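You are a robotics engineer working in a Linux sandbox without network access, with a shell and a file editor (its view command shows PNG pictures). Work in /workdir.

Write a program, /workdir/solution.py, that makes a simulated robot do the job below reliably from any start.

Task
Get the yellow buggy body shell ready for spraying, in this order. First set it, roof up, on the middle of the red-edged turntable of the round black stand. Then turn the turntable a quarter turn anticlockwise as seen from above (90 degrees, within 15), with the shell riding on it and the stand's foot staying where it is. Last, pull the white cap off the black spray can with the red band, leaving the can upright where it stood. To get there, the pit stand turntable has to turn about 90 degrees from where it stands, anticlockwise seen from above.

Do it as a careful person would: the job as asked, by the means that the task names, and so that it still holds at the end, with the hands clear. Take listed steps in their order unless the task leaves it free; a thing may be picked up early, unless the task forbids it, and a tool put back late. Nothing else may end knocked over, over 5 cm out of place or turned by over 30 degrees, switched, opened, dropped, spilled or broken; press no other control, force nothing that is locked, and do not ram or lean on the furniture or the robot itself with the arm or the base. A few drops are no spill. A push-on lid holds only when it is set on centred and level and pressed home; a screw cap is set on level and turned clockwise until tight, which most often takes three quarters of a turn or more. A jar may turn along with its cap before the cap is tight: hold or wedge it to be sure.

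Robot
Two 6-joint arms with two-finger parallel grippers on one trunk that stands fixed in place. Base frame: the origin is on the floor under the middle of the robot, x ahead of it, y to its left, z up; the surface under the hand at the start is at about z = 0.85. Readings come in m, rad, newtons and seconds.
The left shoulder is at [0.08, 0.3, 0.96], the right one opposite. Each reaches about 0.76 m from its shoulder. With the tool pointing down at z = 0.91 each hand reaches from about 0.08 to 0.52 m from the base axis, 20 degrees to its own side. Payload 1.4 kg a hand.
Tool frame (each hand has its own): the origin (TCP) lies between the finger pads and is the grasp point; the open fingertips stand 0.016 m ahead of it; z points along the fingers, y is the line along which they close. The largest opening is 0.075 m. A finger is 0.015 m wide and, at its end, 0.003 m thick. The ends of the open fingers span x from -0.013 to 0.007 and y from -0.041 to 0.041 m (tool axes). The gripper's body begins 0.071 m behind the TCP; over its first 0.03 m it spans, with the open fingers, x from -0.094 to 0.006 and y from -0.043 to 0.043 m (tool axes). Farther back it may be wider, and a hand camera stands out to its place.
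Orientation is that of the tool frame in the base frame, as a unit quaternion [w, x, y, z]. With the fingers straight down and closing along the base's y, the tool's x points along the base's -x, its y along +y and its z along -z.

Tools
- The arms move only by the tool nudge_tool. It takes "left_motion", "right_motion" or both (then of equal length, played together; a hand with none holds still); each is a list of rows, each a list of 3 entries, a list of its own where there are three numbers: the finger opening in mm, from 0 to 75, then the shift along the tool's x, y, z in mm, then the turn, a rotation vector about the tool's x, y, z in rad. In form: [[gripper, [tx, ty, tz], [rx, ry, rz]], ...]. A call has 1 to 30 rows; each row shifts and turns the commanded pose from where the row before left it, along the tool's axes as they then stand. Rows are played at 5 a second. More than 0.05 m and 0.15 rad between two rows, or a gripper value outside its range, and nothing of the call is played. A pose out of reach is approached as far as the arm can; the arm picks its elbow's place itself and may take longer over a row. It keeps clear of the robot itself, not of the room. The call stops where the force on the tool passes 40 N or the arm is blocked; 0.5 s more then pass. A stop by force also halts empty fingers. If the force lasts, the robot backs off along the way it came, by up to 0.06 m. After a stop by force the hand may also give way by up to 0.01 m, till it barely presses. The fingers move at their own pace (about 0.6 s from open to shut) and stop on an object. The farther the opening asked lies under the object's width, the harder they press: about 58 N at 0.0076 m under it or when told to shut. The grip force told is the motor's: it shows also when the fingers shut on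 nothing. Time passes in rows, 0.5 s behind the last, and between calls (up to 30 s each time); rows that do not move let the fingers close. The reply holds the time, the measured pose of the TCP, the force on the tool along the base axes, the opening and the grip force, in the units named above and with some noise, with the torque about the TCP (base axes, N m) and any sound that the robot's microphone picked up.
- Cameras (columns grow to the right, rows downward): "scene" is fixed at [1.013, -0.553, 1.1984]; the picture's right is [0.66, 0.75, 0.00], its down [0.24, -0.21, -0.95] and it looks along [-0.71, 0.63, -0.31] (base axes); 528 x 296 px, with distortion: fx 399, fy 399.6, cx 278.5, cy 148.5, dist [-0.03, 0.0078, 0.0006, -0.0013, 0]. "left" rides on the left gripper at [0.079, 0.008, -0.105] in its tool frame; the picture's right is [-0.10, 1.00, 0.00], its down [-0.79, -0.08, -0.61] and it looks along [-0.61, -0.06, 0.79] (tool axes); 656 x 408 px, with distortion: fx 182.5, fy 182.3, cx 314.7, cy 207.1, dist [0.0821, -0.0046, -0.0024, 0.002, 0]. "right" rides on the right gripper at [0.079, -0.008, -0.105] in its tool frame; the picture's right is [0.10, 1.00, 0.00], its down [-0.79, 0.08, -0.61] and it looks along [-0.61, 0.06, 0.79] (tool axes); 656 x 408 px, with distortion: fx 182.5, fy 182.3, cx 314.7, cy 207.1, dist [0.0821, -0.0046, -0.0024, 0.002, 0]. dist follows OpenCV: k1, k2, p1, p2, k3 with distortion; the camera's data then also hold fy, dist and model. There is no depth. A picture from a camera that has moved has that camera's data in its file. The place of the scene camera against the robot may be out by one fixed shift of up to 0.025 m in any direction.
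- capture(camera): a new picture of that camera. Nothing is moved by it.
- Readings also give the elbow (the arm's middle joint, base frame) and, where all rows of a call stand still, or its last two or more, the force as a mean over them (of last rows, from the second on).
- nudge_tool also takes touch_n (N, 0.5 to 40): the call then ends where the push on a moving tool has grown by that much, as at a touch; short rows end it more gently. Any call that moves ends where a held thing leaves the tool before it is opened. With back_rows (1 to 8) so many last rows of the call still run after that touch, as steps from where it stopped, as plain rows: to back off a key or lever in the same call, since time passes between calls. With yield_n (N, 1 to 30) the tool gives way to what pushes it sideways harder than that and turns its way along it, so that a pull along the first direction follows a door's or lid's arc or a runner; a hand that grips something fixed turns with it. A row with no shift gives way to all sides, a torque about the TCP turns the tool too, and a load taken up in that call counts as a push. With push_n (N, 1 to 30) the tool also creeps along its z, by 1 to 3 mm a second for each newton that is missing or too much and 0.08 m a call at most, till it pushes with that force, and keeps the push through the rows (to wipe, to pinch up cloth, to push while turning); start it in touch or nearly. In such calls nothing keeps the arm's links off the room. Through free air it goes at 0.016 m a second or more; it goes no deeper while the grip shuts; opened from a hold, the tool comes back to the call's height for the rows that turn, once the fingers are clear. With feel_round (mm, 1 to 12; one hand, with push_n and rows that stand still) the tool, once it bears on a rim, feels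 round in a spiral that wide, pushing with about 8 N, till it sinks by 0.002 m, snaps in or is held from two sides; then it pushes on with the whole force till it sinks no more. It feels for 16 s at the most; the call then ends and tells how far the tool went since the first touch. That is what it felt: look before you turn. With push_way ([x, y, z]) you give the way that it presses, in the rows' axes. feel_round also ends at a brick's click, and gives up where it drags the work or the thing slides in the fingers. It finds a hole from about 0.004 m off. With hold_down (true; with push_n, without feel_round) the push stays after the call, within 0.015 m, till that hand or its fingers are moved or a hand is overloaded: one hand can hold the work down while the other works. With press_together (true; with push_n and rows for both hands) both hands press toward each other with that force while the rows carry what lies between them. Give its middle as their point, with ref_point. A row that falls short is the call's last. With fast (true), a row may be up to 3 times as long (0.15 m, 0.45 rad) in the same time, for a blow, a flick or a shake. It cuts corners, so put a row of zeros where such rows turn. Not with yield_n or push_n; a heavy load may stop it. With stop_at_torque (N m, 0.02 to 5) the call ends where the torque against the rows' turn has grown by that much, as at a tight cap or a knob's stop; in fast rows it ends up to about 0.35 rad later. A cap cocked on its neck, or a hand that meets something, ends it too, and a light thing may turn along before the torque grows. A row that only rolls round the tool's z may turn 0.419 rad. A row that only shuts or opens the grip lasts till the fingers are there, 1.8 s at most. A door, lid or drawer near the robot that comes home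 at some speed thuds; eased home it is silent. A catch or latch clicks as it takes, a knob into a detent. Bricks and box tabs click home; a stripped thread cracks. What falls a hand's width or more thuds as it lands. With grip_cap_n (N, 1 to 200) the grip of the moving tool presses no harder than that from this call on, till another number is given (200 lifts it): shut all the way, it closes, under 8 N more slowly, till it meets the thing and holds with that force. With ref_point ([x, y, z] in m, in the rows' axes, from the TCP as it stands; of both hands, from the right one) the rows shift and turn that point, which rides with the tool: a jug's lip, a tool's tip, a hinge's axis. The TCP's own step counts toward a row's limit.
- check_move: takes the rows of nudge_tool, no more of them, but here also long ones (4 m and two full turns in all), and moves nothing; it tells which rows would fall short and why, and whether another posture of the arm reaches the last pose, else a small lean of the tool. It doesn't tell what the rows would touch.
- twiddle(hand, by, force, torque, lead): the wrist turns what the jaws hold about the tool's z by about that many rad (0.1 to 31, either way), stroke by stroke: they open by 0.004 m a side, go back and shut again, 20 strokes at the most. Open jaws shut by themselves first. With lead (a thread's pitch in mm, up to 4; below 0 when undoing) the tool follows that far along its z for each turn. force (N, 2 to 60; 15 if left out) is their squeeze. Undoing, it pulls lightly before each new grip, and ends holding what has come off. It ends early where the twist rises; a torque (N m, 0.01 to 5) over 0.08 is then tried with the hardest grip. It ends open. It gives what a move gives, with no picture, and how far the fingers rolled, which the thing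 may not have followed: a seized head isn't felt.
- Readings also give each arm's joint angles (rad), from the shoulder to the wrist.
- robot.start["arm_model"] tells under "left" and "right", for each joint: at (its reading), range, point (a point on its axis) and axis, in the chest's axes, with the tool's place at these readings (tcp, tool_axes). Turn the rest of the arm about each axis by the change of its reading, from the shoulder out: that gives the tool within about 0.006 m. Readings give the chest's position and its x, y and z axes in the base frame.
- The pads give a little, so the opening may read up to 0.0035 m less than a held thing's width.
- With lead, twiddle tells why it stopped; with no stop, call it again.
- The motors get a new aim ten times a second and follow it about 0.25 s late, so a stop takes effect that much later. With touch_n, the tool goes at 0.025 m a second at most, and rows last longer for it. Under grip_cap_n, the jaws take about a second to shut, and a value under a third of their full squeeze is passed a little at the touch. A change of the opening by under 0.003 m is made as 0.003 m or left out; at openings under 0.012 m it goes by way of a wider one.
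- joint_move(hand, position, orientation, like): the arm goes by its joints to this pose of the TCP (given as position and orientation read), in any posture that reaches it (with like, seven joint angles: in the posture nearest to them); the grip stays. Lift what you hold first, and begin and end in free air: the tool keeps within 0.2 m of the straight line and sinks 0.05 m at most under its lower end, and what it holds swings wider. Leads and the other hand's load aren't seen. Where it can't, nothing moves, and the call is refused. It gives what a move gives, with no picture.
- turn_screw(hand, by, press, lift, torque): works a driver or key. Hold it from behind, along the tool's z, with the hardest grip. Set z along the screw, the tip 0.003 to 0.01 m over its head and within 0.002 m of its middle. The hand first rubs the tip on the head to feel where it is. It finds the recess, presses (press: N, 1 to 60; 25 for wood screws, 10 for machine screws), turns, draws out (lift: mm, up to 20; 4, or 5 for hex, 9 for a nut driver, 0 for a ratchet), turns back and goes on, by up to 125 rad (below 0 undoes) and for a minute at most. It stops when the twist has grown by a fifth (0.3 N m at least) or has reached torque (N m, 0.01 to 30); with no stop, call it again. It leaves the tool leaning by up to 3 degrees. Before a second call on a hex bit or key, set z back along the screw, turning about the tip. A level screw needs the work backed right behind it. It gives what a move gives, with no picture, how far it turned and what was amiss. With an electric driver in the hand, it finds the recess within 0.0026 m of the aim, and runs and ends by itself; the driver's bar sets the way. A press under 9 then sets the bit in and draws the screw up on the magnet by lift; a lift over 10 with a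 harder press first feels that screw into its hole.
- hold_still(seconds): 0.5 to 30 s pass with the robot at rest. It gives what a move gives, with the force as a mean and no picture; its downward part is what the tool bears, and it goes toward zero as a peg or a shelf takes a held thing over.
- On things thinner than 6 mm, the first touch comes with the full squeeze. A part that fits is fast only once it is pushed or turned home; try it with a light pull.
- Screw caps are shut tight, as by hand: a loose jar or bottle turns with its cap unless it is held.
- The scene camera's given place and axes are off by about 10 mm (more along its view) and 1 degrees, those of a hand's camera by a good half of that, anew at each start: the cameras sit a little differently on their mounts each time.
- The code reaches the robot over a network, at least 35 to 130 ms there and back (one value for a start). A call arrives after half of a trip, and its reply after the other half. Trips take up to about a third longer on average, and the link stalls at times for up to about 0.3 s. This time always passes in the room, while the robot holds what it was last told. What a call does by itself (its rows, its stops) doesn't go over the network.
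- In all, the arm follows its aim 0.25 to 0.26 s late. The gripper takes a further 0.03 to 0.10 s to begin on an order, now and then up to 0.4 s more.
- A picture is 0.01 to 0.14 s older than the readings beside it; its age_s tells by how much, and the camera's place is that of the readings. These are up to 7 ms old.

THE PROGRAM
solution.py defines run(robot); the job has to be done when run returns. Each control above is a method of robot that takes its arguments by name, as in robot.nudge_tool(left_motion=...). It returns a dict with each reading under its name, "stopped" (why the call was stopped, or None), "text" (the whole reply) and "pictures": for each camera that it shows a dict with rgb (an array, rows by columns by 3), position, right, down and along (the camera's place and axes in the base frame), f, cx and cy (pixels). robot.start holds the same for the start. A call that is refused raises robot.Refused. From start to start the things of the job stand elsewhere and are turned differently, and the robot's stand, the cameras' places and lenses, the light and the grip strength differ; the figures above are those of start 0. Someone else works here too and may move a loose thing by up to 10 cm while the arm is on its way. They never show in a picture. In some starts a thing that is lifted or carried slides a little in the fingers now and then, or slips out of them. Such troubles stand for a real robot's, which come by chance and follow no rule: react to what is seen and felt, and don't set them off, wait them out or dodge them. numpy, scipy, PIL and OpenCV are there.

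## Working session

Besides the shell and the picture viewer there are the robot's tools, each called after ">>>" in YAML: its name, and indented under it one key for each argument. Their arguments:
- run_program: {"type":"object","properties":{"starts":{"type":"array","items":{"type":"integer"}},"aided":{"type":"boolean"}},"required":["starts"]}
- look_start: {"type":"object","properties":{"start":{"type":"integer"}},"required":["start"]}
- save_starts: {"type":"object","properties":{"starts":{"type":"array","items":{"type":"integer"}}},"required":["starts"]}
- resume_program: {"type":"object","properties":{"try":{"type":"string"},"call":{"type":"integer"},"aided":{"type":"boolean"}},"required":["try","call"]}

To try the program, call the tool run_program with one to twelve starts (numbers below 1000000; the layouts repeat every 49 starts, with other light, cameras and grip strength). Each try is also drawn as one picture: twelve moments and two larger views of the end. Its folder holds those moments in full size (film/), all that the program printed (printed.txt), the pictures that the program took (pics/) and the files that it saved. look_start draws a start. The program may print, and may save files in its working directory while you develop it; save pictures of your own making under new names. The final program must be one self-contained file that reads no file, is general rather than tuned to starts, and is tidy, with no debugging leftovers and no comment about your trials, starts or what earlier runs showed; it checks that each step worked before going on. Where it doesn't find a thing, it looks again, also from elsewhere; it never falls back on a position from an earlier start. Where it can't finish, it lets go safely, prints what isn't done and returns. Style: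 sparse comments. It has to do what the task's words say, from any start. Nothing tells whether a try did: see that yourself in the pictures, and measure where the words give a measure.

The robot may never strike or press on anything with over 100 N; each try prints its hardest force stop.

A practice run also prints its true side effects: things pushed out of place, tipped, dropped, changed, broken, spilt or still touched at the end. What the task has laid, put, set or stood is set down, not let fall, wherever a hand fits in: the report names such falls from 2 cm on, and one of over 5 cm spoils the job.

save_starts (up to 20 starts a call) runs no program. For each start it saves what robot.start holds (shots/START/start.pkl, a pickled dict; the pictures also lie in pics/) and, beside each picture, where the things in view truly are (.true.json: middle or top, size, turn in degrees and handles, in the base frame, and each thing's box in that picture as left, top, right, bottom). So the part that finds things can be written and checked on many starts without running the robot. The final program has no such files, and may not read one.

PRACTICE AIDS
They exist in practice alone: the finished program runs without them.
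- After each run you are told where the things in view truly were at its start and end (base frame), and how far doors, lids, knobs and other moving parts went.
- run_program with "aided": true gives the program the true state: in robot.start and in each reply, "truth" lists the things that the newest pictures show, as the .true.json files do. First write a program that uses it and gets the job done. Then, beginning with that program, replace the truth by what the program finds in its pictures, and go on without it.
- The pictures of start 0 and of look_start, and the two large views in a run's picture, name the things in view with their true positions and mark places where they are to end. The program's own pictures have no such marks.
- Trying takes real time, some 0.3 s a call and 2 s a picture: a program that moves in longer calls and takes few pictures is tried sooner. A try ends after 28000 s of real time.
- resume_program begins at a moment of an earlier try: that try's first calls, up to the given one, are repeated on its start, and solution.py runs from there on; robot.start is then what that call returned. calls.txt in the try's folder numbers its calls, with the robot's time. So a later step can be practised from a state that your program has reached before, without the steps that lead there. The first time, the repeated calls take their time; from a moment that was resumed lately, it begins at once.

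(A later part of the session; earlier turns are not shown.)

```bash
cd /workdir; cat dev/arm.py dev/bench.py dev/plan.py
```

```text
class Failed(Exception):
    pass


def read_pose(reply, side):
    w, x, y, z = reply[side + "_orientation"]
    return frame(Rotation.from_quat([x, y, z, w]).as_matrix(), reply[side + "_position"])


def between(A, B, u):
    return frame(A[:3, :3] @ rot(u * rotvec(A[:3, :3].T @ B[:3, :3])), A[:3, 3] + u * (B[:3, 3] - A[:3, 3]))


def apart(A, B):
    return np.linalg.norm(A[:3, 3] - B[:3, 3]), np.linalg.norm(rotvec(A[:3, :3].T @ B[:3, :3]))


def spaced(A, B, step, turn):
    d, a = apart(A, B)
    n = max(1, int(np.ceil(max(d / step, a / turn) - 1e-6)))
    return [between(A, B, i / n) for i in range(1, n + 1)]


def aim(p, tilt, heading):
    """Tool pose at p, leaning outward from straight down by tilt toward heading."""
    s, c = np.sin(tilt), np.cos(tilt)
    return frame(rotz(heading) @ np.array([[-c, 0, s], [0, 1, 0], [-s, 0, -c]]), p)


def tilt_of(T):
    return np.arccos(-T[2, 2])


def heading_of(T):
    return np.arctan2(-T[0, 1], T[1, 1])


def backed(T, distance):
    return shifted(T, -distance * T[:3, 2])


def raised(T, height):
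    return shifted(T, height * UP)


class Arm:
    """One arm. Its poses are true ones: the readings, put right by what its camera last saw of the mat."""

    def __init__(self, robot, side, latest):
        self.robot, self.side, self.latest, self.other = robot, side, latest, None
        start = robot.start
        self.kin = Kinematics(start["arm_model"][side], frame(np.array(start["chest axes"]).T, start["chest position"]))
        self.command = self.reading()
        self.grip = min(75.0, 1000 * self.opening() + 1)
        self.turn_error, self.shift_error = np.eye(3), np.zeros(3)
        self.lens = View(start["pictures"][side])
        self.given_mount = inv(self.reading()) @ self.lens.pose
        self.shots = []
        self.sight(self.lens)

    def reading(self):
        return read_pose(self.latest, self.side)

    def opening(self):
        return self.latest[self.side + "_opening"]

    def force(self):
        return np.array(self.latest[self.side + "_force"])

    def pose(self):
        T = self.reading()
        return frame(self.turn_error @ T[:3, :3], T[:3, 3] + self.shift_error)

    def as_read(self, T):
        return frame(self.turn_error.T @ T[:3, :3], T[:3, 3] - self.shift_error)

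    def as_true(self, T):
        return frame(self.turn_error @ T[:3, :3], T[:3, 3] + self.shift_error)

    def room(self, T):
        return self.kin.solve(self.as_read(T))[1]

    def reaching(self, T, most=0.15):
        """The pose T, leaning outward by as much more as it takes to reach it."""
        leaning = (T @ frame(rot([0, -a, 0])) for a in np.arange(0, most + 0.001, 0.015))
        return next((U for U in leaning if self.room(U) > 0.1), T)

    def outward(self, p):
        return np.arctan2(*(p - self.kin.base)[1::-1])

    def balls(self, T, opening):
        return np.vstack([hand_balls(T, opening), arm_balls(self.kin.links(self.kin.solve(self.as_read(T))[0])[0] + self.shift_error)])

    def hidden(self, opening):
        return cv2.dilate(paint(self.lens, hand_parts(opening), self.mount), np.ones((7, 7)))

    def sight(self, view, calibrate=True):
        if calibrate and len(self.shots) < 6:
            self.shots.append((view, self.opening()))
            self.mount = fit_mount(self.shots, self.given_mount)[0]
        camera, area = level(view, self.pose() @ self.mount)
        if area > 0.006:
            T, R = camera @ inv(self.mount), self.reading()
            self.turn_error, self.shift_error[2] = T[:3, :3] @ R[:3, :3].T, T[2, 3] - R[2, 3]
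        return Sight(view, self.pose() @ self.mount, self.hidden(self.opening()), area > 0.011)

    def look(self, calibrate=False):
        return self.sight(View(self.robot.capture(camera=self.side)["pictures"][self.side]), calibrate)

    def send(self, commands, step=0.02, turn=0.08, rest=0, **options):
        """Moves the commanded pose through these poses; gives the reason if the arm was stopped."""
        poses = [self.command]
        for T in commands:
            poses += spaced(poses[-1], T, step, turn)
        steps = [inv(A) @ B for A, B in zip(poses, poses[1:])] + [np.eye(4)] * rest
        rows = [[float(self.grip), (1000 * D[:3, 3]).tolist(), rotvec(D[:3, :3]).tolist()] for D in steps]
        self.command = poses[-1]
        for i in range(0, len(rows), 30):
            self.latest.update(self.robot.nudge_tool(**{self.side + "_motion": rows[i:i + 30]}, **options))
            if self.latest["stopped"]:
                self.command, self.other.command = self.reading(), self.other.reading()
                break
        return self.latest["stopped"]

    def go(self, *path, **options):
        return self.send([self.as_read(T) for T in path], **options)

    def push_on(self, *path, **options):
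        """Like go, but keeps the lead that the command has over the hand, as soft joints need."""
        R = self.reading()
        lead_p, lead_R = self.command[:3, 3] - R[:3, 3], self.command[:3, :3] @ R[:3, :3].T
        return self.send([frame(lead_R @ G[:3, :3], G[:3, 3] + lead_p) for G in map(self.as_read, path)], **options)

    def settle(self, T, within=0.0015, tries=4):
        for _ in range(tries):
            d, a = apart(self.pose(), T)
            if d < within and a < 0.02 or self.push_on(T, step=0.008):
                break
        return apart(self.pose(), T)[0]

    def fingers(self, width, rest=2, **options):
        self.grip = width
        self.send([], rest=rest, **options)
        return self.opening()
WALL_SPACE = 0.21
CAP_HEIGHT = CAP_Z[1] - CAP_Z[0]
WING_POINTS = np.array(list(product(np.linspace(-0.1035, -0.077, 5), np.linspace(-0.0435, 0.0435, 15), (0.026, 0.035, 0.043))))
SHELL_TREE = cKDTree(np.vstack([SKIN.reshape(-1, 3), WING_POINTS]))
OUTLINES = {
    "shell": np.vstack([SKIN[0, ::3, ::24].reshape(-1, 3), SKIN[1, ::6, 12], WING_POINTS[WING_POINTS[:, 2] != 0.035][::3], *WING[1:]]),
    "stand": np.vstack([circle(FOOT_RADIUS, 0, 16)[0], rectangle(PLATE, PAD_Z, [-1, 0, 1])[0]]),
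    "can": np.vstack([circle(CAN_RADIUS, z, 12)[0] for z in np.linspace(0, CAP_Z[1], 6)]),
    "cap": np.vstack([circle(CAN_RADIUS, z, 16)[0] for z in (0, CAP_HEIGHT)])}


def beyond(*overshoots):
    """Signed distance from a solid, given how far points lie beyond each of its bounds."""
    d = np.array(overshoots)
    return np.sqrt((np.maximum(d, 0) ** 2).sum(0)) + np.minimum(d.max(0), 0)


def from_post(P, radius, top):
    return beyond(np.hypot(P[..., 0], P[..., 1]) - radius, P[..., 2] - top)


def from_plate(P):
    return beyond(abs(P[..., 0]) - PLATE[0], abs(P[..., 1]) - PLATE[1], abs(P[..., 2] - PAD_Z + 0.005) - 0.005)


def from_foot(P):
    return np.minimum(from_post(P, FOOT_RADIUS, 0.012), from_post(P, 0.022, PLATE_Z[0]))


def from_shell(P):
    d = beyond(abs(P[:, 0]) - 0.104, abs(P[:, 1]) - 0.05, abs(P[:, 2] - 0.023) - 0.023)
    near = d < 0.045
    d[near] = SHELL_TREE.query(P[near])[0]
    return d


SHAPES = {"shell": from_shell, "stand": lambda P: np.minimum(from_foot(P), from_plate(P)), "foot": from_foot,
          "can": partial(from_post, radius=CAN_RADIUS, top=CAP_Z[1]), "cap": partial(from_post, radius=CAN_RADIUS, top=CAP_HEIGHT)}


def outline(name, T):
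    P = apply(T, OUTLINES[name])
    return np.column_stack([P, np.zeros(len(P))])


def ball_gap(A, B):
    return (cdist(A[:, :3], B[:, :3]) - A[:, 3:] - B[:, 3]).min()


class Bench:
    """What is known of the bench: the poses of the things on it and where its mat lies bare."""

    def __init__(self):
        self.things, self.eyes = {}, {}
        self.bare = np.zeros(CELLS.shape[:2], bool)
        self.left_end = 0.3

    def changed(self, **changes):
        """A bench like this one, with other poses for some things, or None to leave them out."""
        other = copy(self)
        other.things = {name: T for name, T in {**self.things, **changes}.items() if T is not None}
        return other

    def note(self, sight, keep=True):
        if sight.levelled:
            self.left_end = MAT_Y[sight.bare.any(0)].max(initial=self.left_end)
            self.bare |= keep & (sight.bare > 0)

    def footprint(self, name, margin, shadow=False):
        """Cells of the mat under a thing, with a margin; and those that it hid from the last look at it."""
        P = apply(self.things[name], OUTLINES[name])
        if shadow:
            eye = self.eyes[name]
            P = np.vstack([P, P + (P - eye) * np.minimum((P[:, 2:] - TABLE) / np.maximum(eye[2] - P[:, 2:], 1e-3), 0.4)])
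        mask = cv2.fillConvexPoly(np.zeros(self.bare.shape, np.uint8), cv2.convexHull(on_map(P).round().astype(np.int32)), 1)
        return cv2.distanceTransform(1 - mask, cv2.DIST_L2, 3) * CELL <= margin

    def free_depth(self, *lifted):
        """Gives a function for how deep points lie within free mat; the places of the lifted things count as free."""
        free = self.bare.copy()
        for name in lifted:
            free |= self.footprint(name, 0.016, shadow=name == "shell")
        for name in self.things.keys() - set(lifted):
            free &= ~self.footprint(name, 0)
        free = cv2.morphologyEx(free.astype(np.uint8), cv2.MORPH_CLOSE, np.ones((3, 3)))
        depth = cv2.distanceTransform(np.pad(free[1:-1, 1:-1], 1), cv2.DIST_L2, 3) * CELL
        return lambda P: sample(depth, on_map(P))

    def things_gap(self, balls, **changes):
        """Least distance of the balls from the things."""
        return min([(SHAPES[name](apply(inv(T), balls[:, :3])) - balls[:, 3]).min()
                    for name, T in self.changed(**changes).things.items()], default=1.0)

    def gap(self, balls, **changes):
        """The same with the bench top and the wall beyond the bench's left end."""
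        bounds = np.minimum(balls[:, 2] - TABLE, self.left_end + WALL_SPACE - balls[:, 1])
        return min((bounds - balls[:, 3]).min(), self.things_gap(balls, **changes))
OPEN, HOVER, QUARTER = 0.075, 0.04, np.pi / 2
ASIDE = [(0.04, 0), (0.04, 0.05), (0.09, 0.02), (0.09, 0.1), (0.03, 0.16), (0.15, 0.08), (0.15, 0.2), (0.22, 0.16)]


def leg(arm, A, B):
    """Poses from A to B: on the straight line if that is within reach, or else joint by joint."""
    path = spaced(A, B, 0.025, 0.1)
    least = min(0, arm.room(A), arm.room(B))
    if min(map(arm.room, path)) < least - 1e-6:
        a, b = (arm.kin.solve(arm.as_read(T))[0] for T in (A, B))
        path = [arm.as_true(arm.kin.tool(a + (b - a) * u)) for u in np.linspace(0, 1, 2 * len(path) + 1)[1:-1]] + [B]
    return path


def route(bench, arm, goal, load=None, space=0.025):
    """The shortest of some ways to the goal that keeps the arm and its load (name, pose in the hand) clear."""
    start, other = arm.pose(), arm.other.balls(arm.other.pose(), arm.other.opening())

    def gap(T):
        balls = arm.balls(T, arm.opening())
        if load:
            balls = np.vstack([balls, outline(load[0], T @ load[1])])
        return min(bench.gap(balls, **({load[0]: None} if load else {})), ball_gap(balls, other))

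    def aside(T, up, back):
        return shifted(T, up * UP - back * rotz(arm.outward(T[:3, 3]))[:, 0])

    def length(A, B):
        return np.dot(apart(A, B), [1, 0.08])

    ends = [(T, gap(T) - 0.003) for T in (start, goal)]
    slack = lambda T: gap(T) - min(space, *(g + 0.25 * length(T, E) for E, g in ends))
    outs, ins = ([E] + [T for T in (backed(E, 0.08), *(aside(E, *a) for a in ASIDE)) if arm.room(T) > 0.02 and slack(T) > -0.01]
                 for E in (start, goal))
    best = (-np.inf, None)
    for A, B in sorted(product(outs, ins), key=lambda v: length(start, v[0]) + length(*v) + length(v[1], goal)):
        path = leg(arm, start, A) + leg(arm, A, B) + leg(arm, B, goal)
        worst = 0
        for T in path:
            worst = min(worst, slack(T))
            if worst <= best[0]:
                break
        best = max(best, (worst, path), key=lambda t: t[0])
        if worst >= 0:
            break
    if best[0] < -0.012:
        raise Failed(f"the {arm.side} arm finds no free way")
    return best[1]


def vantages(bench, arm, names, heading=None, tilt=0.7, busy=()):
    """Poses from which the hand's camera has the whole of these things in view, best first; busy are balls to keep clear of."""
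    P = np.vstack([apply(bench.things[name], OUTLINES[name]) for name in names])
    centre, hidden = (P.max(0) + P.min(0)) / 2, cv2.dilate(arm.hidden(OPEN), np.ones((21, 21)))
    outward, mat = arm.outward(centre), CELLS[::10, ::10][bench.bare[::10, ::10]]
    other = np.vstack([arm.other.balls(arm.other.pose(), OPEN), *busy])
    found = []
    for side, lean, dip in product(np.radians(range(-60, 61, 20)), (0.3, 0.5, 0.7, 0.9, 1.1), (0.2, 0.3, 0.4, 0.5)):
        T = aim(np.zeros(3), lean, outward + side)
        for far in (0.2, 0.225, 0.25, 0.28, 0.32, 0.37, 0.43):
            V = shifted(T, centre - far * aim(centre, lean + dip, outward + side)[:3, 2] - apply(T, arm.mount[:3, 3]))
            px = arm.lens.project(P, V @ arm.mount)
            if not arm.lens.inside(px, 16).all() or sample(hidden, px).mean() > 0.03 or arm.room(V) < 0.1:
                continue
            balls, eye = arm.balls(V, OPEN), apply(V, arm.mount[:3, 3])
            lines = np.vstack([strung([*eye, 0], [*p, 0], 0.03) for p in P[::5]])
            if min(bench.gap(balls), ball_gap(balls, other)) > 0.035 and eye[2] > TABLE + 0.11:
                blocked = bench.things_gap(lines, **dict.fromkeys(names)) < 0.005
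                off = abs(side if heading is None else wrap(outward + side - heading))
                near = mat[np.linalg.norm(mat - eye, axis=1) < min(2.8 * (eye[2] - TABLE), 0.36)]
                area = arm.lens.inside(arm.lens.project(near, V @ arm.mount)).sum() * (10 * CELL) ** 2
                found.append((far + 0.06 * off + 0.05 * abs(lean - tilt) + 0.15 * blocked + 6 * max(0.02 - area, 0), V))
                break
    return [V for _, V in sorted(found, key=lambda t: t[0])]


# The shut fingers where they cross the turntable's edge: distance ahead of the TCP and half thickness.
BLADE = np.array([[0.0125, 0.0015], [0.01, 0.002], [0.007, 0.0025], [0.004, 0.003], [0.001, 0.004], [-0.005, 0.006]])
PUSH_Z = TABLE + 0.046


def pushing(P, corner, way, tilt, heading, slack=0.0):
    """Pose of the shut hand that touches the turntable P by a corner, so as to turn it this way round."""
    long_side = corner[0] * corner[1] * way < 0
    a = np.arctan2(corner[1], corner[0]) + yaw(P) - way * np.radians(np.arange(0, 45, 0.5))
    ahead = rotz(heading)[:, 0]
    tcp = P[:3, 3] * [1, 1, 0] + UP * PUSH_Z - BLADE[0, 0] * ahead
    tcp = tcp + ((0.058 if long_side else 0.0605) + slack) * np.column_stack([np.cos(a), np.sin(a), 0 * a])
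    free = (from_plate(apply(inv(P), tcp[:, None] + BLADE[:, :1] * ahead)) - BLADE[:, 1]).min(1) >= min(slack, 0.007) - 0.0005
    return aim(tcp[free.argmax()], tilt, heading) if free.any() else None


def plan_push(bench, arm, P, S, angle, short_side=8.0, least=-0.003):
    """Cost and poses of the best push that turns the turntable P, with the shell S on it, by this angle."""
    way, riding = np.sign(angle), inv(P) @ S
    stages = [P @ frame(rotz(a)) for a in np.linspace(0, angle, int(abs(angle) / 0.27) + 2)]
    headings = arm.outward(P[:3, 3]) + np.radians(np.arange(-75, 76, 15))
    swerve = abs(headings[:, None] - headings)
    swerve = np.where(swerve < 0.3, 0.3 * swerve, np.inf)
    best = (np.inf, None)
    for corner, tilt in product(product([-PLATE[0], PLATE[0]], [-PLATE[1], PLATE[1]]), (0.75, 0.9, 1.05)):
        handicap = 0 if corner[0] * corner[1] * way < 0 else short_side
        if from_shell(apply(inv(riding), [[*corner, PAD_Z]]))[0] < least + 0.005 or handicap >= best[0]:
            continue

        def price(T, Q, reach=0.02):
            if T is None or arm.room(T) < reach:
                return np.inf
            balls = arm.balls(T, 0)
            gap = bench.gap(balls, stand=None, foot=Q, shell=None)
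            graze = (from_shell(apply(inv(Q @ riding), balls[:, :3])) - balls[:, 3]).min()
            return np.exp(2 - min(gap, graze) / 0.004) + 0.1 / (1 + 10 * arm.room(T)) if gap > 0.002 and graze > least else np.inf

        entry = [pushing(P, corner, way, tilt, h, 0.01) for h in headings]
        total = np.array([price(T, P) + (0 if T is None else price(raised(T, HOVER), P, 0)) for T in entry])
        total += handicap + 40 * max(tilt - 0.85, 0) ** 2
        paths = [[T] for T in entry]
        for k, Q in enumerate(stages):
            turning = total + (swerve if k else np.where(swerve == 0, 0, np.inf))
            total, before = turning.min(1), turning.argmin(1)
            poses = [pushing(Q, corner, way, tilt, h) if t < best[0] else None for h, t in zip(headings, total)]
            total = total + [price(T, Q) for T in poses]
            paths = [paths[i] + [T] for i, T in zip(before, poses)]
        leave = [pushing(Q, corner, way, tilt, h, 0.01) if t < best[0] else None for h, t in zip(headings, total)]
        total = total + [price(T, Q) + (0 if T is None else price(raised(T, HOVER), Q, 0)) for T in leave]
        if total.min() < best[0]:
            best = (total.min(), paths[total.argmin()] + [leave[total.argmin()]])
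    return best


GRIP_PLACE, BALANCE = -0.012, 0.007
HOLD_TILTS = (0.15, 0.25, 0.35, 0.45, 0.55, 0.65, 0.75, 0.85, 0.92, 0.98, 1.04, 1.09, 1.15, 1.2)


def shell_hold(tilt, heading, roll=0.0):
    return frame(rot([roll, 0, 0]), [GRIP_PLACE, 0, 0.0425 + 0.012 * abs(roll)]) @ aim(np.zeros(3), tilt, heading)


def margin(bench, arm, path, **changes):
    """The less of the open hand's clearance and of its reach to spare, along these poses."""
    room = min(map(arm.room, path))
    return room if room < 0 else min(0.1 * room, *(bench.gap(arm.balls(T, OPEN), **changes) for T in path))


def descent(G, height=HOVER):
    return [raised(G, height), raised(G, height / 2), G]


def shell_holds(bench, arm, S, skew=0.0, roll=0.0, steepest=1.2):
    """The holds by the cabin that the hand can take on the shell where it lies."""
    holds = [shell_hold(tilt, end + skew, roll) for tilt in HOLD_TILTS if tilt <= steepest for end in (0, np.pi)]
    return [H for H in holds if margin(bench, arm, descent(S @ H), shell=None if skew or roll else S) > 0.004]


def sweep(S, P, angle):
    """Where the shell S passes while the turntable P turns by this angle, and a little more."""
    turns = np.linspace(-0.1 * np.sign(angle), angle + 0.12 * np.sign(angle), 24)
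    return np.vstack([outline("shell", P @ frame(rotz(a)) @ inv(P) @ S) for a in turns])


def resting_places(bench, arm, P, angle):
    """Poses for the shell on the turntable P from which it can be turned by this angle, each with a cost.

    The hollow shell stands on its rim and is heavy at the tail, so it has to lie across the pad and a little forward.
    """
    places = []
    for a in np.radians(np.add.outer([0, 180], np.arange(40, 141, 10)).ravel()):
        S = P @ lying([0, 0, a], PAD_Z) @ frame(p=[BALANCE, 0, 0])
        gap = bench.things_gap(sweep(S, P, angle), shell=None, stand=None)
        if gap > 0.008:
            slant = 10 * max(abs(np.cos(a)) - 0.3, 0) ** 2
            places.append((slant + np.exp(3 - gap / 0.004) + plan_push(bench, arm, P, S, angle, np.inf, 0.002)[0], S))
    return [(cost, S) for cost, S in places if np.isfinite(cost)]


def plan_carry(bench, arm, S, places):
    """The hold on the shell and its pose on the turntable, or None if no one hold serves for both places."""
    best = (np.inf, None)
    for H, (cost, D) in product(shell_holds(bench, arm, S), places):
        cost += 3 * (tilt_of(H) - 0.7) ** 2 + 0.2 * abs(wrap(yaw(D) - yaw(S)))
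        if cost < best[0]:
            path = [arm.reaching(T, most) for T, most in zip(descent(D @ H), (0.15, 0.12, 0.09))]
            spare, pitch = margin(bench, arm, path, shell=D), np.mean([tilt_of(T) - tilt_of(H) for T in path])
            cost += 0.15 / min(arm.room(S @ H), arm.room(path[2])) + 100 * pitch + np.exp(2 - spare / 0.003) if spare > 0.004 else np.inf
            best = min(best, (cost, (H, D)), key=lambda t: t[0])
    return best[1]


def plan_drag(bench, arm, S, places):
    """Hand poses that pinch the shell, askew if need be, and slide it over bare mat to where it can be carried from."""
    depth, pivot = bench.free_depth("shell"), frame(p=[GRIP_PLACE, 0, 0])
    is_free = lambda path: all(depth(apply(T, OUTLINES["shell"])).min() > 0.004 for T in path)
    slant = lambda M: abs(np.sin(yaw(M) - arm.outward(M[:3, 3])))
    ends = [lying([S[0, 3] + dx, S[1, 3] + dy, yaw(S) + np.radians(turn)], TABLE)
            for dx, dy, turn in product(np.arange(-0.14, 0.03, 0.02), np.arange(-0.06, 0.07, 0.02), range(-90, 91, 15))]
    ends = [M for M in ends if slant(M) < 0.72 and is_free([M])]
    ends.sort(key=lambda M: across(M, S) + 0.01 * apart(M, S)[1] + 0.1 * slant(M) + 2 * max(across(M, frame(p=arm.kin.base)) - 0.55, 0))
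    served = {}
    for skew, roll in sorted(product(np.radians(range(-40, 41, 10)), (0, -0.15, 0.15, -0.3, 0.3)), key=lambda g: g[0] ** 2 + 12 * g[1] ** 2):
        A = S @ pivot @ frame(rotz(skew)) @ inv(pivot)
        holds = [inv(A) @ S @ H for H in shell_holds(bench, arm, S, skew, roll, 0.92) if arm.room(S @ H) > 0.08]
        if not holds or not is_free(spaced(S, A, 0.01, 0.1)):
            continue
        for k, M in enumerate(ends[:150]):
            via = frame(A[:3, :3], M[:3, 3])
            path = spaced(A, via, 0.015, 0.15) + spaced(via, M, 0.015, 0.15)
            if served.get(k, True) and is_free(path):
                spare = lambda H: margin(bench, arm, descent(M @ H) + [T @ H for T in path], shell=None)
                H = max(holds, key=spare)
                if spare(H) > 0.004:
                    served[k] = plan_carry(bench, arm, M, places)
                    if served[k]:
                        return [T @ H for T in (A, via, M)]
    return None


def plan_shell(bench, right, left):
    """A plan to carry the shell to the turntable and None, or None and one to slide it first; None if there is neither."""
    S, P = bench.things["shell"], bench.things["stand"]
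    for pusher in (right, left):
        places = resting_places(bench, pusher, P, QUARTER)
        carry = plan_carry(bench, right, S, places)
        drag = plan_drag(bench, right, S, places) if places and not carry and S[2, 3] == TABLE else None
        if carry or drag:
            return carry, drag
    return None


def turning_room(bench, right, left, D, angle):
    """Balls that fill the room needed to turn the turntable, with the shell at D, by this angle."""
    P = bench.things["stand"]
    for arm in (right, left):
        path = plan_push(bench, arm, P, D, angle)[1]
        if path:
            return np.vstack([sweep(D, P, angle)] + [arm.balls(T, 0) for T in path])
    return None


BODY_HOLD, CAP_HOLD, STANDOFF = 0.112, 0.181, 0.08


def approach(G):
    return [backed(G, STANDOFF), backed(G, STANDOFF / 2), G]


def can_holds(bench, arm, C, *others):
    """Nearly level holds on the can's body that also serve at its other places, each with its margin."""
    found = []
    for a in np.radians(range(-80, 31, 8)):
        for tilt in (1.55, 1.47, 1.39):
            H = backed(aim(UP * BODY_HOLD, tilt, arm.outward(C[:3, 3]) + a), 0.003)
            spare = min(margin(bench, arm, approach(T @ H) + [raised(T @ H, 0.02)], can=None) for T in (C, *others))
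            if spare > 0.008:
                found.append((min(spare, 0.05 * (tilt - 1.2)), H))
                break
    return found


def plan_uncap(bench, left, right, C, home, steepest=1.5):
    """Holds on the can at C, on its body for the left hand and on its cap for the right; or None."""
    if right.room(aim(C[:3, 3] + UP * CAP_HOLD, steepest, right.outward(C[:3, 3]))) < 0.1:
        return None
    bodies = [(m, G, left.balls(C @ G, OPEN)) for m, G in can_holds(bench, left, C, home)]
    best = (np.inf, None)
    for tilt, a in product(np.arange(0.9, steepest + 0.01, 0.1), np.radians(range(-30, 61, 10))):
        H = aim(UP * CAP_HOLD, tilt, right.outward(C[:3, 3]) + a)
        path = approach(C @ H) + [raised(C @ H, 0.04)]
        spare = margin(bench, right, path, can=None)
        if spare > 0.006:
            balls = np.vstack([right.balls(T, OPEN) for T in path[1:3]])
            for m, G, holder in bodies:
                gap = ball_gap(balls, holder)
                cost = 4 * max(tilt - 1, 0) ** 2 + sum(np.exp(1 - g / 0.008) for g in (gap, spare, m))
                best = min(best, (cost if gap > 0.004 else np.inf, (G, H)), key=lambda t: t[0])
    return best[1]


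def can_shifts(bench, C):
    """Places near the can, nearest first, that it can be moved to over bare mat."""
    depth = bench.free_depth("can")
    steps = np.arange(-0.135, 0.136, 0.015)
    for d in sorted(product(steps, steps, [0]), key=np.linalg.norm)[1:]:
        M = shifted(C, d)
        path = spaced(C, M, 0.01, 1)
        if all(depth(T[None, :3, 3])[0] > CAN_RADIUS + 0.004 for T in path) and bench.things_gap(outline("can", M), can=None) > 0.03:
            yield M


CAP_DOWN_TILT = 0.95


def plan_cap_place(bench, arm, height):
    """The hand's pose that sets the cap, held at this height over its rim, on the nearest roomy patch of mat."""
    spots = CELLS[::8, ::8].reshape(-1, 3)
    free, front = bench.free_depth(), MAT_X[bench.bare.any(1)].min(initial=1)
    depth = free(spots)
    cost = np.linalg.norm((spots - arm.pose()[:3, 3])[:, :2], axis=1) - 6 * np.minimum(depth, 0.075)
    for i in np.argsort(cost):
        if depth[i] > CAN_RADIUS + 0.012:
            for a in (0, -0.35, 0.35, -0.7, 0.7):
                T = aim(spots[i] + UP * height, CAP_DOWN_TILT, arm.outward(spots[i]) + a)
                behind = T[:3, 3] - np.outer(np.arange(0.04, 0.17, 0.02), unit(T[:3, 2] * [1, 1, 0]))
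                on_mat = behind[behind[:, 0] > front + 0.03]
                if (free(on_mat) > 0.02).all() and min(map(arm.room, descent(T, 0.07))) > 0.1 and \
                        min(bench.things_gap(arm.balls(U, OPEN)) for U in descent(T, 0.07)) > 0.03:
                    return T
    raise Failed("no free place for the cap")
```

```bash
cd /workdir; cat dev/things.py dev/dbg.py
```

```text
def colours(rgb):
    """How yellow and how red each pixel is, with the picture's colour cast taken out."""
    im = cv2.GaussianBlur(rgb.astype(np.float32), (0, 0), 0.5)
    light = im.mean(2)
    plain = (light > 40) & (light < 220) & (np.ptp(im, axis=2) < 0.3 * light)
    if plain.sum() > 2000:
        im = im / np.median(im[plain] / light[plain, None], axis=0).astype(np.float32)
    r, g, b = im[..., 0], im[..., 1], im[..., 2]
    hue = (g - b) / np.maximum(r - b, 1)
    strength = (r - b) / (r + 15)
    yellow = np.clip(strength / 0.6, 0, 1) * np.clip((hue - 0.3) / 0.15, 0, 1) * np.clip((1.3 - hue) / 0.2, 0, 1)
    red = np.clip((r - np.maximum(g, b)) / (r + 15) / 0.5, 0, 1) * np.clip((0.42 - hue) / 0.15, 0, 1)
    return yellow.astype(np.float32), red.astype(np.float32)


class Sight:
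    """A picture with the camera's best known pose, its colour maps and what the hand hides."""

    def __init__(self, view, pose, hidden=None, levelled=False):
        self.view, self.pose, self.levelled = view, pose, levelled
        self.yellow, self.red = colours(view.rgb)
        self.gray = np.log(view.rgb.astype(np.float32).mean(2) + 12)
        self.hidden = np.zeros(view.size[::-1], np.uint8) if hidden is None else hidden
        pale = cv2.GaussianBlur(view.rgb.astype(np.float32), (0, 0), 0.5).min(2)
        self.white = np.clip(pale / max(np.percentile(pale[self.hidden == 0], 80), 1) - 0.6, 0, 1).astype(np.float32)

    @cached_property
    def bare(self):
        """Map of the cells where the mat's check shows."""
        shown = sample(self.hidden, self.project(CELLS)) == 0
        bare = weave(self.view, self.pose, CELLS, shown, 0.006)[1] > 0.8
        return cv2.morphologyEx(bare.astype(np.uint8), cv2.MORPH_OPEN, np.ones((7, 7)))

    def project(self, P):
        return self.view.project(P, self.pose)

    def cover(self, parts, T):
        self.hidden = self.hidden | cv2.dilate(paint(self.view, parts, inv(T) @ self.pose), np.ones((5, 5)))

    def shows(self, px, margin=3):
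        return self.view.inside(px, margin) & (sample(self.hidden, px) == 0)

    def normals(self, P, outward):
        px = self.project(P)
        n = self.project(P + 0.001 * outward) - px
        return px, n / (np.linalg.norm(n, axis=-1, keepdims=True) + 1e-9)


# Shell, in mm: place along it (nose first), half width and height of the hull, the same of the spine and cabin.
SHELL = np.array([
    [103.5, 98, 80, 60, 45, 32, 15, 0, -20, -40, -55, -68, -76],
    [9.9, 13.9, 17.4, 23.5, 30.5, 39.5, 47.4, 49.1, 49.1, 48.4, 43.8, 35.2, 30.2],
    [3.3, 6.1, 8.2, 9.3, 11.5, 14.1, 19.1, 22.5, 21.3, 18.4, 17.0, 16.0, 16.1],
    [4.8, 7.6, 11.5, 13.7, 16.3, 19.6, 22.3, 22.1, 22.2, 22.5, 21.5, 18.4, 16.4],
    [6.4, 8.4, 11.8, 14.5, 17.2, 22.5, 32.2, 41.6, 45.1, 39.9, 32.5, 26.8, 25.5]]).T / 1000
SIDE_WINDOW = np.array([[-32, 16.1, 41.5], [5.5, 14.5, 37.6], [9.4, 22.6, 26.8], [-28.2, 24.9, 26.9]]) / 1000
WINDSCREEN = np.array([[5.1, 11.2, 38.2], [5.1, -11.2, 38.2], [24.9, -15.6, 26.3], [24.9, 15.6, 26.3]]) / 1000
ROUNDEL = np.array([[10.9 * np.cos(a) - 17.2, 10.9 * np.sin(a), 42.9 - 0.7 * np.cos(a)] for a in np.arange(8) * np.pi / 4]) / 1000
WING_BLADE = np.array([[x, y, z + d] for x, z in ((-76.5, 27.8), (-102.6, 36.5)) for y in (-43.2, 43.2) for d in (-0.6, 0.6)]) / 1000
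WING_END = np.array([[x, y, z] for x, span in ((-79.5, (25.2, 34.1)), (-103.5, (27.6, 43))) for y in (42, 43.2) for z in span]) / 1000
WING = [WING_BLADE, WING_END, WING_END * [1, -1, 1]]
WING_RIMS = np.vstack([np.linspace(P[i], P[i + k], 24) for P in WING for k in (1, 2, 4) for i in range(8) if not i & k])


def shell_skin():
    rows = np.arange(len(SHELL))
    fine = np.column_stack([np.interp(np.arange(4 * rows[-1] + 1) / 4, rows, c) for c in SHELL.T])
    a = np.linspace(0, np.pi, 25)
    return np.array([np.stack([fine[:, :1] + 0 * a, fine[:, 1 + 2 * k, None] * np.sign(np.cos(a)) * abs(np.cos(a)) ** e,
                               fine[:, 2 + 2 * k, None] * abs(np.sin(a)) ** e], -1) for k, e in enumerate((0.574, 0.523))])


def shell_marks():
    """Points on the rims of windows and roundel, each with the rim's direction, its mark's middle and the way that it faces."""
    rims = []
    for mark in (SIDE_WINDOW, SIDE_WINDOW * [1, -1, 1], WINDSCREEN, ROUNDEL):
        facing = unit(np.cross(mark[2] - mark[0], mark[3] - mark[1]))
        places = [0.5] if mark is ROUNDEL else [0.25, 0.5, 0.75]
        for a, b in zip(mark, np.roll(mark, -1, 0)):
            rims += [[a + (b - a) * u, b - a, mark.mean(0), facing * np.sign(facing[2])] for u in places]
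    return np.array(rims).transpose(1, 0, 2)


SKIN, MARKS = shell_skin(), shell_marks()
HULL, COARSE_HULL = ([SKIN[k, i:i + stride + 1:4, ::thin].reshape(-1, 3) for k in (0, 1) for i in range(0, SKIN.shape[1] - 1, stride)]
                     for stride, thin in ((4, 1), (12, 3)))


def shell_overlap(sight, S, seen):
    """Share of agreement between the yellow patch and the shell's outline at pose S."""
    C = inv(S) @ sight.pose
    body = paint(sight.view, COARSE_HULL, C)[::2, ::2] > 0
    shown = body & (sight.hidden[::2, ::2] == 0) & (paint(sight.view, WING, C)[::2, ::2] == 0)
    return (seen & shown).sum() / max((seen | shown).sum(), 1)


def yellow_patches(sight):
    """Yellow patches, largest first, with the stripes and windows in them filled: each without and with its glare."""
    shown = sight.hidden == 0
    r, g, b = sight.view.rgb.astype(np.float32).transpose(2, 0, 1)
    strong = ((sight.yellow > 0.75) & shown & (g - b > 0.45 * (r - b))).astype(np.uint8)
    strong = cv2.dilate(cv2.morphologyEx(strong, cv2.MORPH_OPEN, np.ones((2, 2))), np.ones((7, 7)))
    _, labels, stats, _ = cv2.connectedComponentsWithStats(strong)
    for (least, spread), k in product([(0.55, 1), (0.25, 6)], 1 + np.argsort(-stats[1:, cv2.CC_STAT_AREA])[:5]):
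        size = max(3, int(0.16 * np.sqrt(stats[k, cv2.CC_STAT_AREA]))) | 1
        disc = cv2.getStructuringElement(cv2.MORPH_ELLIPSE, (size, size))
        patch = (cv2.dilate((labels == k).astype(np.uint8), disc, iterations=spread) > 0) & (sight.yellow > least) & shown
        patch = binary_fill_holes(cv2.morphologyEx(patch.astype(np.uint8), cv2.MORPH_CLOSE, disc))
        if patch.sum() > 120:
            yield patch & shown


def silhouette(view, parts, P, C):
    """Those of the points P that lie on the outline of the parts, their pixels and outward normals, and the parts' mask."""
    mask = paint(view, parts, C, zoom=2)
    rims = cv2.findContours(mask, cv2.RETR_EXTERNAL, cv2.CHAIN_APPROX_NONE)[0]
    rim = np.concatenate([c[::8, 0] for c in rims] + [np.zeros((1, 2), int)])
    soft = cv2.GaussianBlur(mask.astype(np.float32), (0, 0), 3)
    n = -np.column_stack([g[rim[:, 1], rim[:, 0]] for g in np.gradient(soft)[::-1]])
    n /= np.linalg.norm(n, axis=1, keepdims=True) + 1e-9
    px = view.project(P, C)
    k = cKDTree(px).query((rim + 0.5) / 2 - 0.5, 5)[1]
    k = k[np.arange(len(k)), (px[k] * n[:, None]).sum(-1).argmax(1)]
    return P[k], px[k], n, cv2.dilate(mask[::2, ::2], np.ones((5, 5)))


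def shell_edges(sight, S, span):
    """Points of the shell's hull, marks and wing at pose S, and where the picture has their edges."""
    view, C = sight.view, inv(S) @ sight.pose
    *hull, hull_mask = silhouette(view, HULL, SKIN.reshape(-1, 3), C)
    *wing, wing_mask = silhouette(view, WING, WING_RIMS, C)
    W, along, middle, facing = MARKS
    px, look = view.project(W, C), C[:3, 3] - W
    n = (view.project(W + 0.01 * along, C) - px)[:, ::-1] * [1, -1]
    n *= np.sign(((view.project(middle, C) - px) * n).sum(1))[:, None] / (np.linalg.norm(n, axis=1, keepdims=True) + 1e-9)
    kinds = [(*hull, sight.yellow, 0.8, (hull[0][:, 0] > -0.07) & (sample(wing_mask, hull[1]) == 0)),
             (W, px, n, sight.yellow, 0.8, ((look * facing).sum(1) > 0.4 * np.linalg.norm(look, axis=1)) & (sample(wing_mask, px) == 0)),
             (*wing, sight.white, 0, (sample(hull_mask, wing[1]) == 0) | (C[0, 3] < -0.07))]
    found = []
    for P, px, n, image, bleed, use in kinds:
        use = use & sight.shows(px, 5)
        if use.any():
            d, height = find_edges(image, px[use], n[use], span, 1.0)
            found.append((P[use], px[use] + n[use] * (d[:, None] - bleed), n[use], np.clip(height / 0.5, 0, 1) ** 2))
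    return [np.concatenate(a) for a in zip(*found)]


def fit_shell(sight, S, spans=(8, 5, 4, 3), sigma=(0.01, 0.01, 0.0015, 0.008, 0.008, 0.1)):
    """Refines a pose of the shell; also gives the share of its edges that the picture bears out."""
    x = np.zeros(6)
    for span in spans:
        edges = shell_edges(sight, nudge(S, x), span)
        if not edges:
            return S, 0.0
        P, goal, n, w = edges
        x, r = fit_step(lambda x: sight.project(apply(nudge(S, x), P)), x, goal, n, w / 2, sigma, 0.4 * span)
    return nudge(S, x), ((abs(r) < 2) & (w > 0.2)).sum() / max(len(r), 30)


def track_shell(sight, S, **options):
    """The same where the pose at hand may be many pixels out."""
    return max((fit_shell(sight, S @ frame(p=[d, 0, 0]), (14, 9, 6, 4, 3), **options) for d in (-0.006, 0, 0.006)), key=lambda t: t[1])


def climb(score, x, steps, halvings):
    x, steps = np.array(x, float), np.array(steps, float)
    best = score(x)
    for _ in range(halvings):
        for _ in range(8):
            start = best
            for move in np.vstack([np.diag(steps), -np.diag(steps)]):
                s = score(x + move)
                if s > best:
                    best, x = s, x + move
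            if best == start:
                break
        steps /= 2
    return best, x


def lying(x, z):
    return frame(rotz(x[2]), [x[0], x[1], z])


def find_shell(sight, z):
    """Pose of the shell lying roof up at height z (x toward its nose, origin under its middle), or None."""
    best = (1.2, None)
    for patch in yellow_patches(sight):
        c = np.median(sight.view.on_plane(np.argwhere(patch)[::5, ::-1], z + 0.018, sight.pose), axis=0)
        if best[0] > 1.6 or not (0.15 < c[0] < 0.9 and abs(c[1]) < 0.7):
            continue
        score = lambda x: shell_overlap(sight, lying(x, z), patch[::2, ::2])
        starts = [[c[0], c[1], a] for a in np.arange(12) * np.pi / 6]
        for _, x in sorted((climb(score, x, [0.012, 0.012, 0.26], 1) for x in starts), key=lambda t: -t[0])[:4]:
            overlap, x = climb(score, x, [0.006, 0.006, 0.1], 3)
            if overlap > 0.55:
                S, share = fit_shell(sight, lying(x, z))
                if sight.shows(sight.project(apply(S, SKIN[0, :, ::24]))).mean() > 0.6:
                    best = max(best, (overlap + share, S), key=lambda t: t[0])
    return best[1]


PLATE, PLATE_Z = np.array([0.055, 0.0385]), (0.0442, 0.0482)
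PAD, PAD_Z = np.array([0.052, 0.035]), 0.052
FOOT_RADIUS, FOOT_Z = 0.062, 0.007
SIDES = np.array([[1, 0], [0, 1], [-1, 0], [0, -1]])


def rectangle(half, z, places=np.linspace(-0.9, 0.9, 9)):
    """Points round a level rectangle, their outward directions and the directions of its sides."""
    u = np.asarray(places)[None, :, None]
    run = SIDES[:, ::-1] * [-1, 1]
    lift = lambda a: np.column_stack([a.reshape(-1, 2), np.zeros(4 * u.size)])
    return lift((SIDES[:, None] + u * run[:, None]) * half) + UP * z, lift(SIDES[:, None] + 0 * u), lift(run[:, None] + 0 * u)


def circle(radius, z, count=48):
    a = np.arange(count) * 2 * np.pi / count
    out = np.column_stack([np.cos(a), np.sin(a), 0 * a])
    return out * radius + UP * z, out, np.cross(UP, out)


def edge_set(sight, T, shape, toward=None):
    """Pixels of a model edge and its normals in the picture, signed by a direction of the model."""
    P, out, run = shape
    px, t = sight.normals(apply(T, P), run @ T[:3, :3].T)
    n = t[:, ::-1] * [1, -1]
    way = sight.normals(apply(T, P), (out if toward is None else toward + 0 * out) @ T[:3, :3].T)[1]
    return px, n * np.sign((n * way).sum(1))[:, None]


def facing(sight, T, shape):
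    look = apply(inv(T), sight.pose[:3, 3]) - shape[0]
    return (look * shape[1]).sum(1) / np.linalg.norm(look[:, :2], axis=1)


def fit_edges(sight, T, features, sigma, spans):
    """Fits a model given as features(T, span) -> [(shape, toward, search, which points)]; tells which points hold."""
    x = np.zeros(6)
    for span in spans:
        found = []
        for k, (shape, toward, search, use) in enumerate(features(nudge(T, x), span)):
            px, n = edge_set(sight, nudge(T, x), shape, toward)
            use = use & sight.shows(px)
            if use.any():
                d, clear = search(px[use], n[use], span)
                found.append((shape[0][use], px[use] + n[use] * d[:, None], n[use], np.clip(clear, 0, 1) ** 2, np.full(use.sum(), k)))
        if not found:
            return T, np.zeros(0, bool), np.zeros(0, int)
        P, goal, n, w, kind = (np.concatenate(a) for a in zip(*found))
        x, r = fit_step(lambda x: sight.project(apply(nudge(T, x), P)), x, goal, n, w / 2, sigma, 0.4 * span)
    return nudge(T, x), (abs(r) < 1.5) & (w > 0.15), kind


def fit_stand(sight, T, spans=(5, 4, 3, 3)):
    """Refines the stand's pose (x along the turntable); counts the points borne out, and due, on its red edge and foot."""
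    low, high, pad = rectangle(PLATE, PLATE_Z[0]), rectangle(PAD, PLATE_Z[1]), rectangle(PAD, PAD_Z)
    foot, crown = circle(FOOT_RADIUS, 0), circle(FOOT_RADIUS, FOOT_Z)
    red, dark = partial(find_edges, sight.red / 0.4), partial(find_edges, -sight.gray / 0.8)

    def features(T, span):
        near = facing(sight, T, low) > 0.15
        plate = paint(sight.view, [np.vstack([rectangle(PLATE + 0.006, z)[0] for z in (PLATE_Z[0], PAD_Z)])], inv(T) @ sight.pose)
        free = lambda shape: sample(plate, sight.project(apply(T, shape[0]))) == 0
        return [(low, None, red, near), (high, UP, red, near), (foot, None, dark, (facing(sight, T, foot) > 0.1) & free(foot)),
                (crown, UP, dark, (facing(sight, T, crown) > 0.3) & free(crown)), (pad, None, dark, facing(sight, T, pad) < -0.15)]

    T, good, kind = fit_edges(sight, T, features, (0.01, 0.01, 0.001, 0.005, 0.005, 0.1), spans)
    return T, np.array([[good[m].sum(), m.sum()] for m in (kind < 2, kind == 2)])


def plan_view(sight, image, z, x, y):
    X, Y = np.meshgrid(x, y, indexing="ij")
    return sample(image * (sight.hidden == 0), sight.project(np.dstack([X, Y, np.full_like(X, z)])))


def peaks(score, count, gap):
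    score = score.copy()
    for _ in range(count):
        i, j = np.unravel_index(score.argmax(), score.shape)
        yield i, j
        score[max(0, i - gap):i + gap, max(0, j - gap):j + gap] = -np.inf


def stand_score(sight, T, counts):
    def redness(shape, use=True):
        px = sight.project(apply(T, shape[0]))
        return sample(sight.red, px[sight.shows(px) & use]).sum() / max(np.sum(sight.shows(px) & use), 1)

    beyond = rectangle(PLATE, np.mean(PLATE_Z), [-1.3, -1.18, 1.18, 1.3])
    stray = redness(beyond, facing(sight, T, beyond) > 0.15) + sum(redness(rectangle(PAD * k, PAD_Z)) for k in (0.3, 0.55, 0.8))
    return (counts[:, 0] / np.maximum(counts[:, 1], [24, 14])).sum() - 1.5 * stray


def find_stand(sight):
    """Pose of the stand (x along its bare turntable, origin under its middle), or None."""
    res = 0.002
    x, y = np.arange(0.2, 0.9, res), np.arange(-0.45, 0.45, res)
    red = plan_view(sight, sight.red, TABLE + np.mean(PLATE_Z), x, y)
    X, Y = np.meshgrid(*[np.arange(-40, 41) * res] * 2, indexing="ij")
    angles = np.arange(24) * np.pi / 24
    maps = []
    for a in angles:
        out = np.maximum(abs(X * np.cos(a) + Y * np.sin(a)) - PLATE[0], abs(Y * np.cos(a) - X * np.sin(a)) - PLATE[1])
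        ring, beside = abs(out) < 0.003, (abs(out) > 0.009) & (out < 0.018)
        maps.append(cv2.filter2D(red, -1, (ring / ring.sum() - 1.5 * beside / beside.sum()).astype(np.float32), borderType=cv2.BORDER_CONSTANT))
    maps = np.array(maps)
    best = (1.0, None)
    for i, j in peaks(maps.max(0), 10, 6):
        T = lying([x[i], y[j], angles[maps[:, i, j].argmax()]], TABLE)
        corner = np.sign(apply(inv(T), sight.pose[:3, 3])[:2])
        for guess in (T, T @ lying([*corner * (PLATE - PLATE[::-1]), np.pi / 2], 0)):
            fit = fit_stand(sight, guess)
            best = max(best, (stand_score(sight, *fit), fit[0]), key=lambda t: t[0])
    return best[1]


CAN_RADIUS, BODY_RADIUS = 0.033, 0.0323
BAND_Z, CAP_Z = (0.1335, 0.1442), (0.147, 0.199)


def can_side(sight, T, sign, low, high, count=8):
    """Points on one side of the can's outline between two heights."""
    eye, radius = apply(inv(T), sight.pose[:3, 3])[:2], CAN_RADIUS if low > CAP_Z[0] else BODY_RADIUS
    out = rotz(sign * np.arccos(min(radius / np.linalg.norm(eye), 0.99))) @ unit([*eye, 0])
    return out * radius + np.outer(np.linspace(low, high, count), UP), np.tile(out, (count, 1)), np.tile(UP, (count, 1))


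def fit_can(sight, T, lean=0.005, spans=(6, 4, 3), capped=True):
    """Refines the can's pose; also counts the points borne out: band and foot, then two sides each of band, body and cap."""
    band, foot = circle(BODY_RADIUS, BAND_Z[1]), circle(BODY_RADIUS, 0.0042)
    red, dark = partial(find_edges, sight.red / 0.4), partial(find_edges, -sight.gray / 1.2)
    line = partial(find_line, np.log(sight.view.rgb.astype(np.float32) + 20) / 0.5)
    beside = lambda px, n, span: red(px, n, min(span, 6))
    stretches = [(0.012, 0.045), (0.05, 0.085), (0.09, 0.125), (0.153, 0.19)][:3 + capped]
    middle, eye = frame(p=BAND_Z[0] * UP), apply(inv(T), sight.pose[:3, 3])
    fine = max(1.5, 0.5 / np.linalg.norm(eye[:2]) - 0.5)

    def features(M, span):
        T = M @ inv(middle)
        found = [(band, UP, red, facing(sight, T, band) > 0.25), (foot, None, dark, (facing(sight, T, foot) > 0.4) & (eye[2] > 0.06))]
        found += [(can_side(sight, T, s, BAND_Z[0] + 0.001, BAND_Z[1] - 0.002), None, beside, True) for s in (1, -1)]
        if span <= fine:  # a wider search would catch the edges of the label
            found += [(can_side(sight, T, s, *z), None, line, True) for z in stretches for s in (1, -1)]
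        return [((shape[0] - middle[:3, 3], *shape[1:]), *rest) for shape, *rest in found]

    M, good, kind = fit_edges(sight, T @ middle, features, (0.01, 0.01, 0.2 * lean + 0.001, lean, lean, 1e-4), (*spans, fine, 1.5))
    return M @ inv(middle), np.bincount(kind[good], minlength=12)


def track_can(sight, C, capped=True):
    """Pose of the can from close by, where glare may hide one side of its band; or None."""
    side = unit(np.cross(UP, C[:3, 3] - sight.pose[:3, 3]))
    fits = [fit_can(sight, shifted(C, d * side), 0.02, (14, 9, 6, 4, 3, 3), capped) for d in (0, -0.006, 0.006, -0.012, 0.012)]
    T, counts = max(fits, key=lambda fit: fit[1].sum() + min(fit[1][2::2].sum(), fit[1][3::2].sum()))
    return T if counts[0] >= 6 and min(counts[2::2].sum(), counts[3::2].sum()) >= 6 and counts.sum() >= 32 else None


def white_cap(sight, T):
    cap = circle(CAN_RADIUS, np.mean(CAP_Z))
    colour = np.median(sample(sight.view.rgb, sight.project(apply(T, cap[0][facing(sight, T, cap) > 0.5]))), axis=0)
    return colour.min() > max(50, 0.65 * colour.max())


def find_can(sight, capped=True):
    """Pose of the upright can (origin under its middle), or None."""
    x, y = np.arange(0.2, 0.85, 0.003), np.arange(-0.45, 0.5, 0.003)
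    C = np.dstack([*np.meshgrid(x, y, indexing="ij"), np.full((len(x), len(y)), TABLE)])
    to = (sight.pose[:3, 3] - C) * [1, 1, 0]
    far = np.linalg.norm(to, axis=-1, keepdims=True)
    to /= far + 1e-9
    side = np.cross(UP, to)
    red = sight.red * (sight.hidden == 0)
    at = lambda a, r, z: sample(red, sight.project(C + r * (np.cos(a) * to + np.sin(a) * side) + UP * z))
    score = sum(at(a, CAN_RADIUS, BAND_Z[1] - 0.003) + at(a, CAN_RADIUS, BAND_Z[0] + 0.003)
                - at(a, CAN_RADIUS, BAND_Z[1] + 0.006) - at(a, CAN_RADIUS, 0.1) for a in np.linspace(-1.1, 1.1, 5)) / 10
    score -= sum(at(s * 1.45, CAN_RADIUS + 0.005, np.mean(BAND_Z)) for s in (1, -1)) / 4
    score[far[..., 0] < 0.06] = 0
    for i, j in peaks(score, 6, 4):
        if score[i, j] > 0.3:
            T, counts = fit_can(sight, frame(p=C[i, j]), capped=capped)
            sides = min(np.maximum(counts[2:4], counts[10:12]).min(), counts[2:4].max())
            whole = sight.shows(sight.project(apply(T, circle(CAN_RADIUS + 0.002, BAND_Z[0])[0]))).all()
            behind = sight.view.on_plane(sight.project(apply(T, np.outer(np.linspace(0, 0.14, 15), UP))), TABLE, sight.pose)
            solid = sample(sight.bare, on_map(behind)).sum() < 2
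            if counts[0] >= 8 and sides >= 3 and counts[1:].sum() >= 22 and whole and solid and (not capped or white_cap(sight, T)):
                return T
    return None
import pickle, time
np.set_printoptions(precision=4, suppress=True, linewidth=200)
_LOG = open('log.txt', 'w')
_SIGHTS, _TRUTH, PUSHLOG, _LAST = [], {}, False, [None]
def say(*a):
    print(*a, file=_LOG); _LOG.flush()
def st(A, tag=''):
    say(tag, A.side, 't', A.latest['time_s'], 'p', A.pose()[:3, 3], 'lead', ((A.command[:3, 3] - A.reading()[:3, 3]) * 1000).round(1), 'F', A.force(), 'op', A.opening(), A.latest['stopped'] or '')
def _note_truth(r):
    for a in r.get('truth', []): _TRUTH[a['name']] = a
def _look(self, calibrate=False):
    r = self.robot.capture(camera=self.side); _note_truth(r)
    s = self.sight(View(r['pictures'][self.side]), calibrate)
    import re
    _SIGHTS.append(dict(side=self.side, pose=s.pose, levelled=s.levelled, mount=self.mount, opening=self.opening(), reading=self.reading(), truth=dict(_TRUTH), t=self.latest['time_s']))
    pickle.dump(_SIGHTS, open('sights.pkl', 'wb')); _LOG.write(f'#{len(_SIGHTS) - 1} ')
    _LAST[0] = s
    return s
Arm.look = _look
def _tr(name):
    if name == 'shell' and 'buggy body shell' in _TRUTH:
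        t = _TRUTH['buggy body shell']; return np.array(t['centre']), t['yaw'] - 90, t['tilt']
    if name == 'stand' and 'pit stand turntable' in _TRUTH:
        t = _TRUTH['pit stand turntable']; return np.array(t['centre']), t['now'], 0
    if name == 'can' and 'red spray paint can' in _TRUTH:
        t = _TRUTH['red spray paint can']; return np.array(t['centre']), 0, t['tilt']
def dbg_spot(job, name, T):
    t = _tr(name)
    if T is None: say('  spot', name, 'MISS')
    else: say('  spot', name, T[:3, 3].round(4), round(np.degrees(yaw(T)), 1), '' if t is None else f'| err {(1000 * (T[:2, 3] - t[0][:2])).round(1)} {np.degrees(wrap(yaw(T) - np.radians(t[1]))):.1f} tilt {t[2]}')
def _aided(job): return 'truth' in job.robot.start
def dbg_watch(job, S, F, Q, share, counts):
    P = job.things['stand']; D = inv(S) @ shifted(F, (P - Q)[:3, 3] * [1, 1, 0]); t, u = _tr('shell'), _tr('stand')
    true = '' if t is None else f'| true {(1000 * (apply(inv(S), t[0] + (P[:3, 3] - u[0]) * [1, 1, 0]) - [0, 0, .022])).round(1)} tilt {t[2]} yaw {np.degrees(wrap(np.radians(t[1]) - yaw(S))):.1f}'
    say('  watch op', job.right.opening(), 'share', round(share, 2), counts.tolist(), 'stand', (1000 * (Q - P)[:2, 3]).round(1), 'miss', (1000 * D[:3, 3]).round(1), np.degrees(rotvec(D[:3, :3])).round(1), true)
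def dbg_offset(job):
    a, b = _tr('shell'), _tr('stand')
    if a and b: say('TRUE OFFSET', (1000 * rotz(-np.radians(a[1])) @ (b[0] - a[0]))[:2].round(1), 'rel', round((a[1] - b[1]) % 180), 'tilt', a[2])
def dbg_push(job, arm, T):
    say('  push err', (1000 * (arm.pose() - T)[:3, 3]).round(1), 'F', arm.force(), 'finger at', np.degrees(np.arctan2(*(T - job.things['stand'])[1::-1, 3])).round(1))
    if _aided(job) and PUSHLOG: _note_truth(job.robot.capture(camera='scene')); say('      plate', _tr('stand')[:2])
def dbg_can(job):
    if _aided(job):
        _note_truth(job.robot.capture(camera='scene'))
        say('  truth', [(_TRUTH[n]['centre'], _TRUTH[n]['tilt']) for n in ('red spray paint can', 'lid') if n in _TRUTH])
_DUMPS = [0]
def dbg_dump(job):
    _DUMPS[0] += 1; say('DUMP', _DUMPS[0])
    z = {a.side: {k: a.__dict__[k] for k in ('turn_error', 'shift_error', 'mount', 'command')} for a in (job.left, job.right)}
    z.update(bench={k: job.bench.__dict__[k] for k in ('things', 'eyes', 'bare', 'left_end')}, latest={k: v for k, v in job.left.latest.items() if k != 'pictures'}, can_home=job.can_home)
    pickle.dump(z, open(f'dump_{_DUMPS[0]}.pkl', 'wb'))
```

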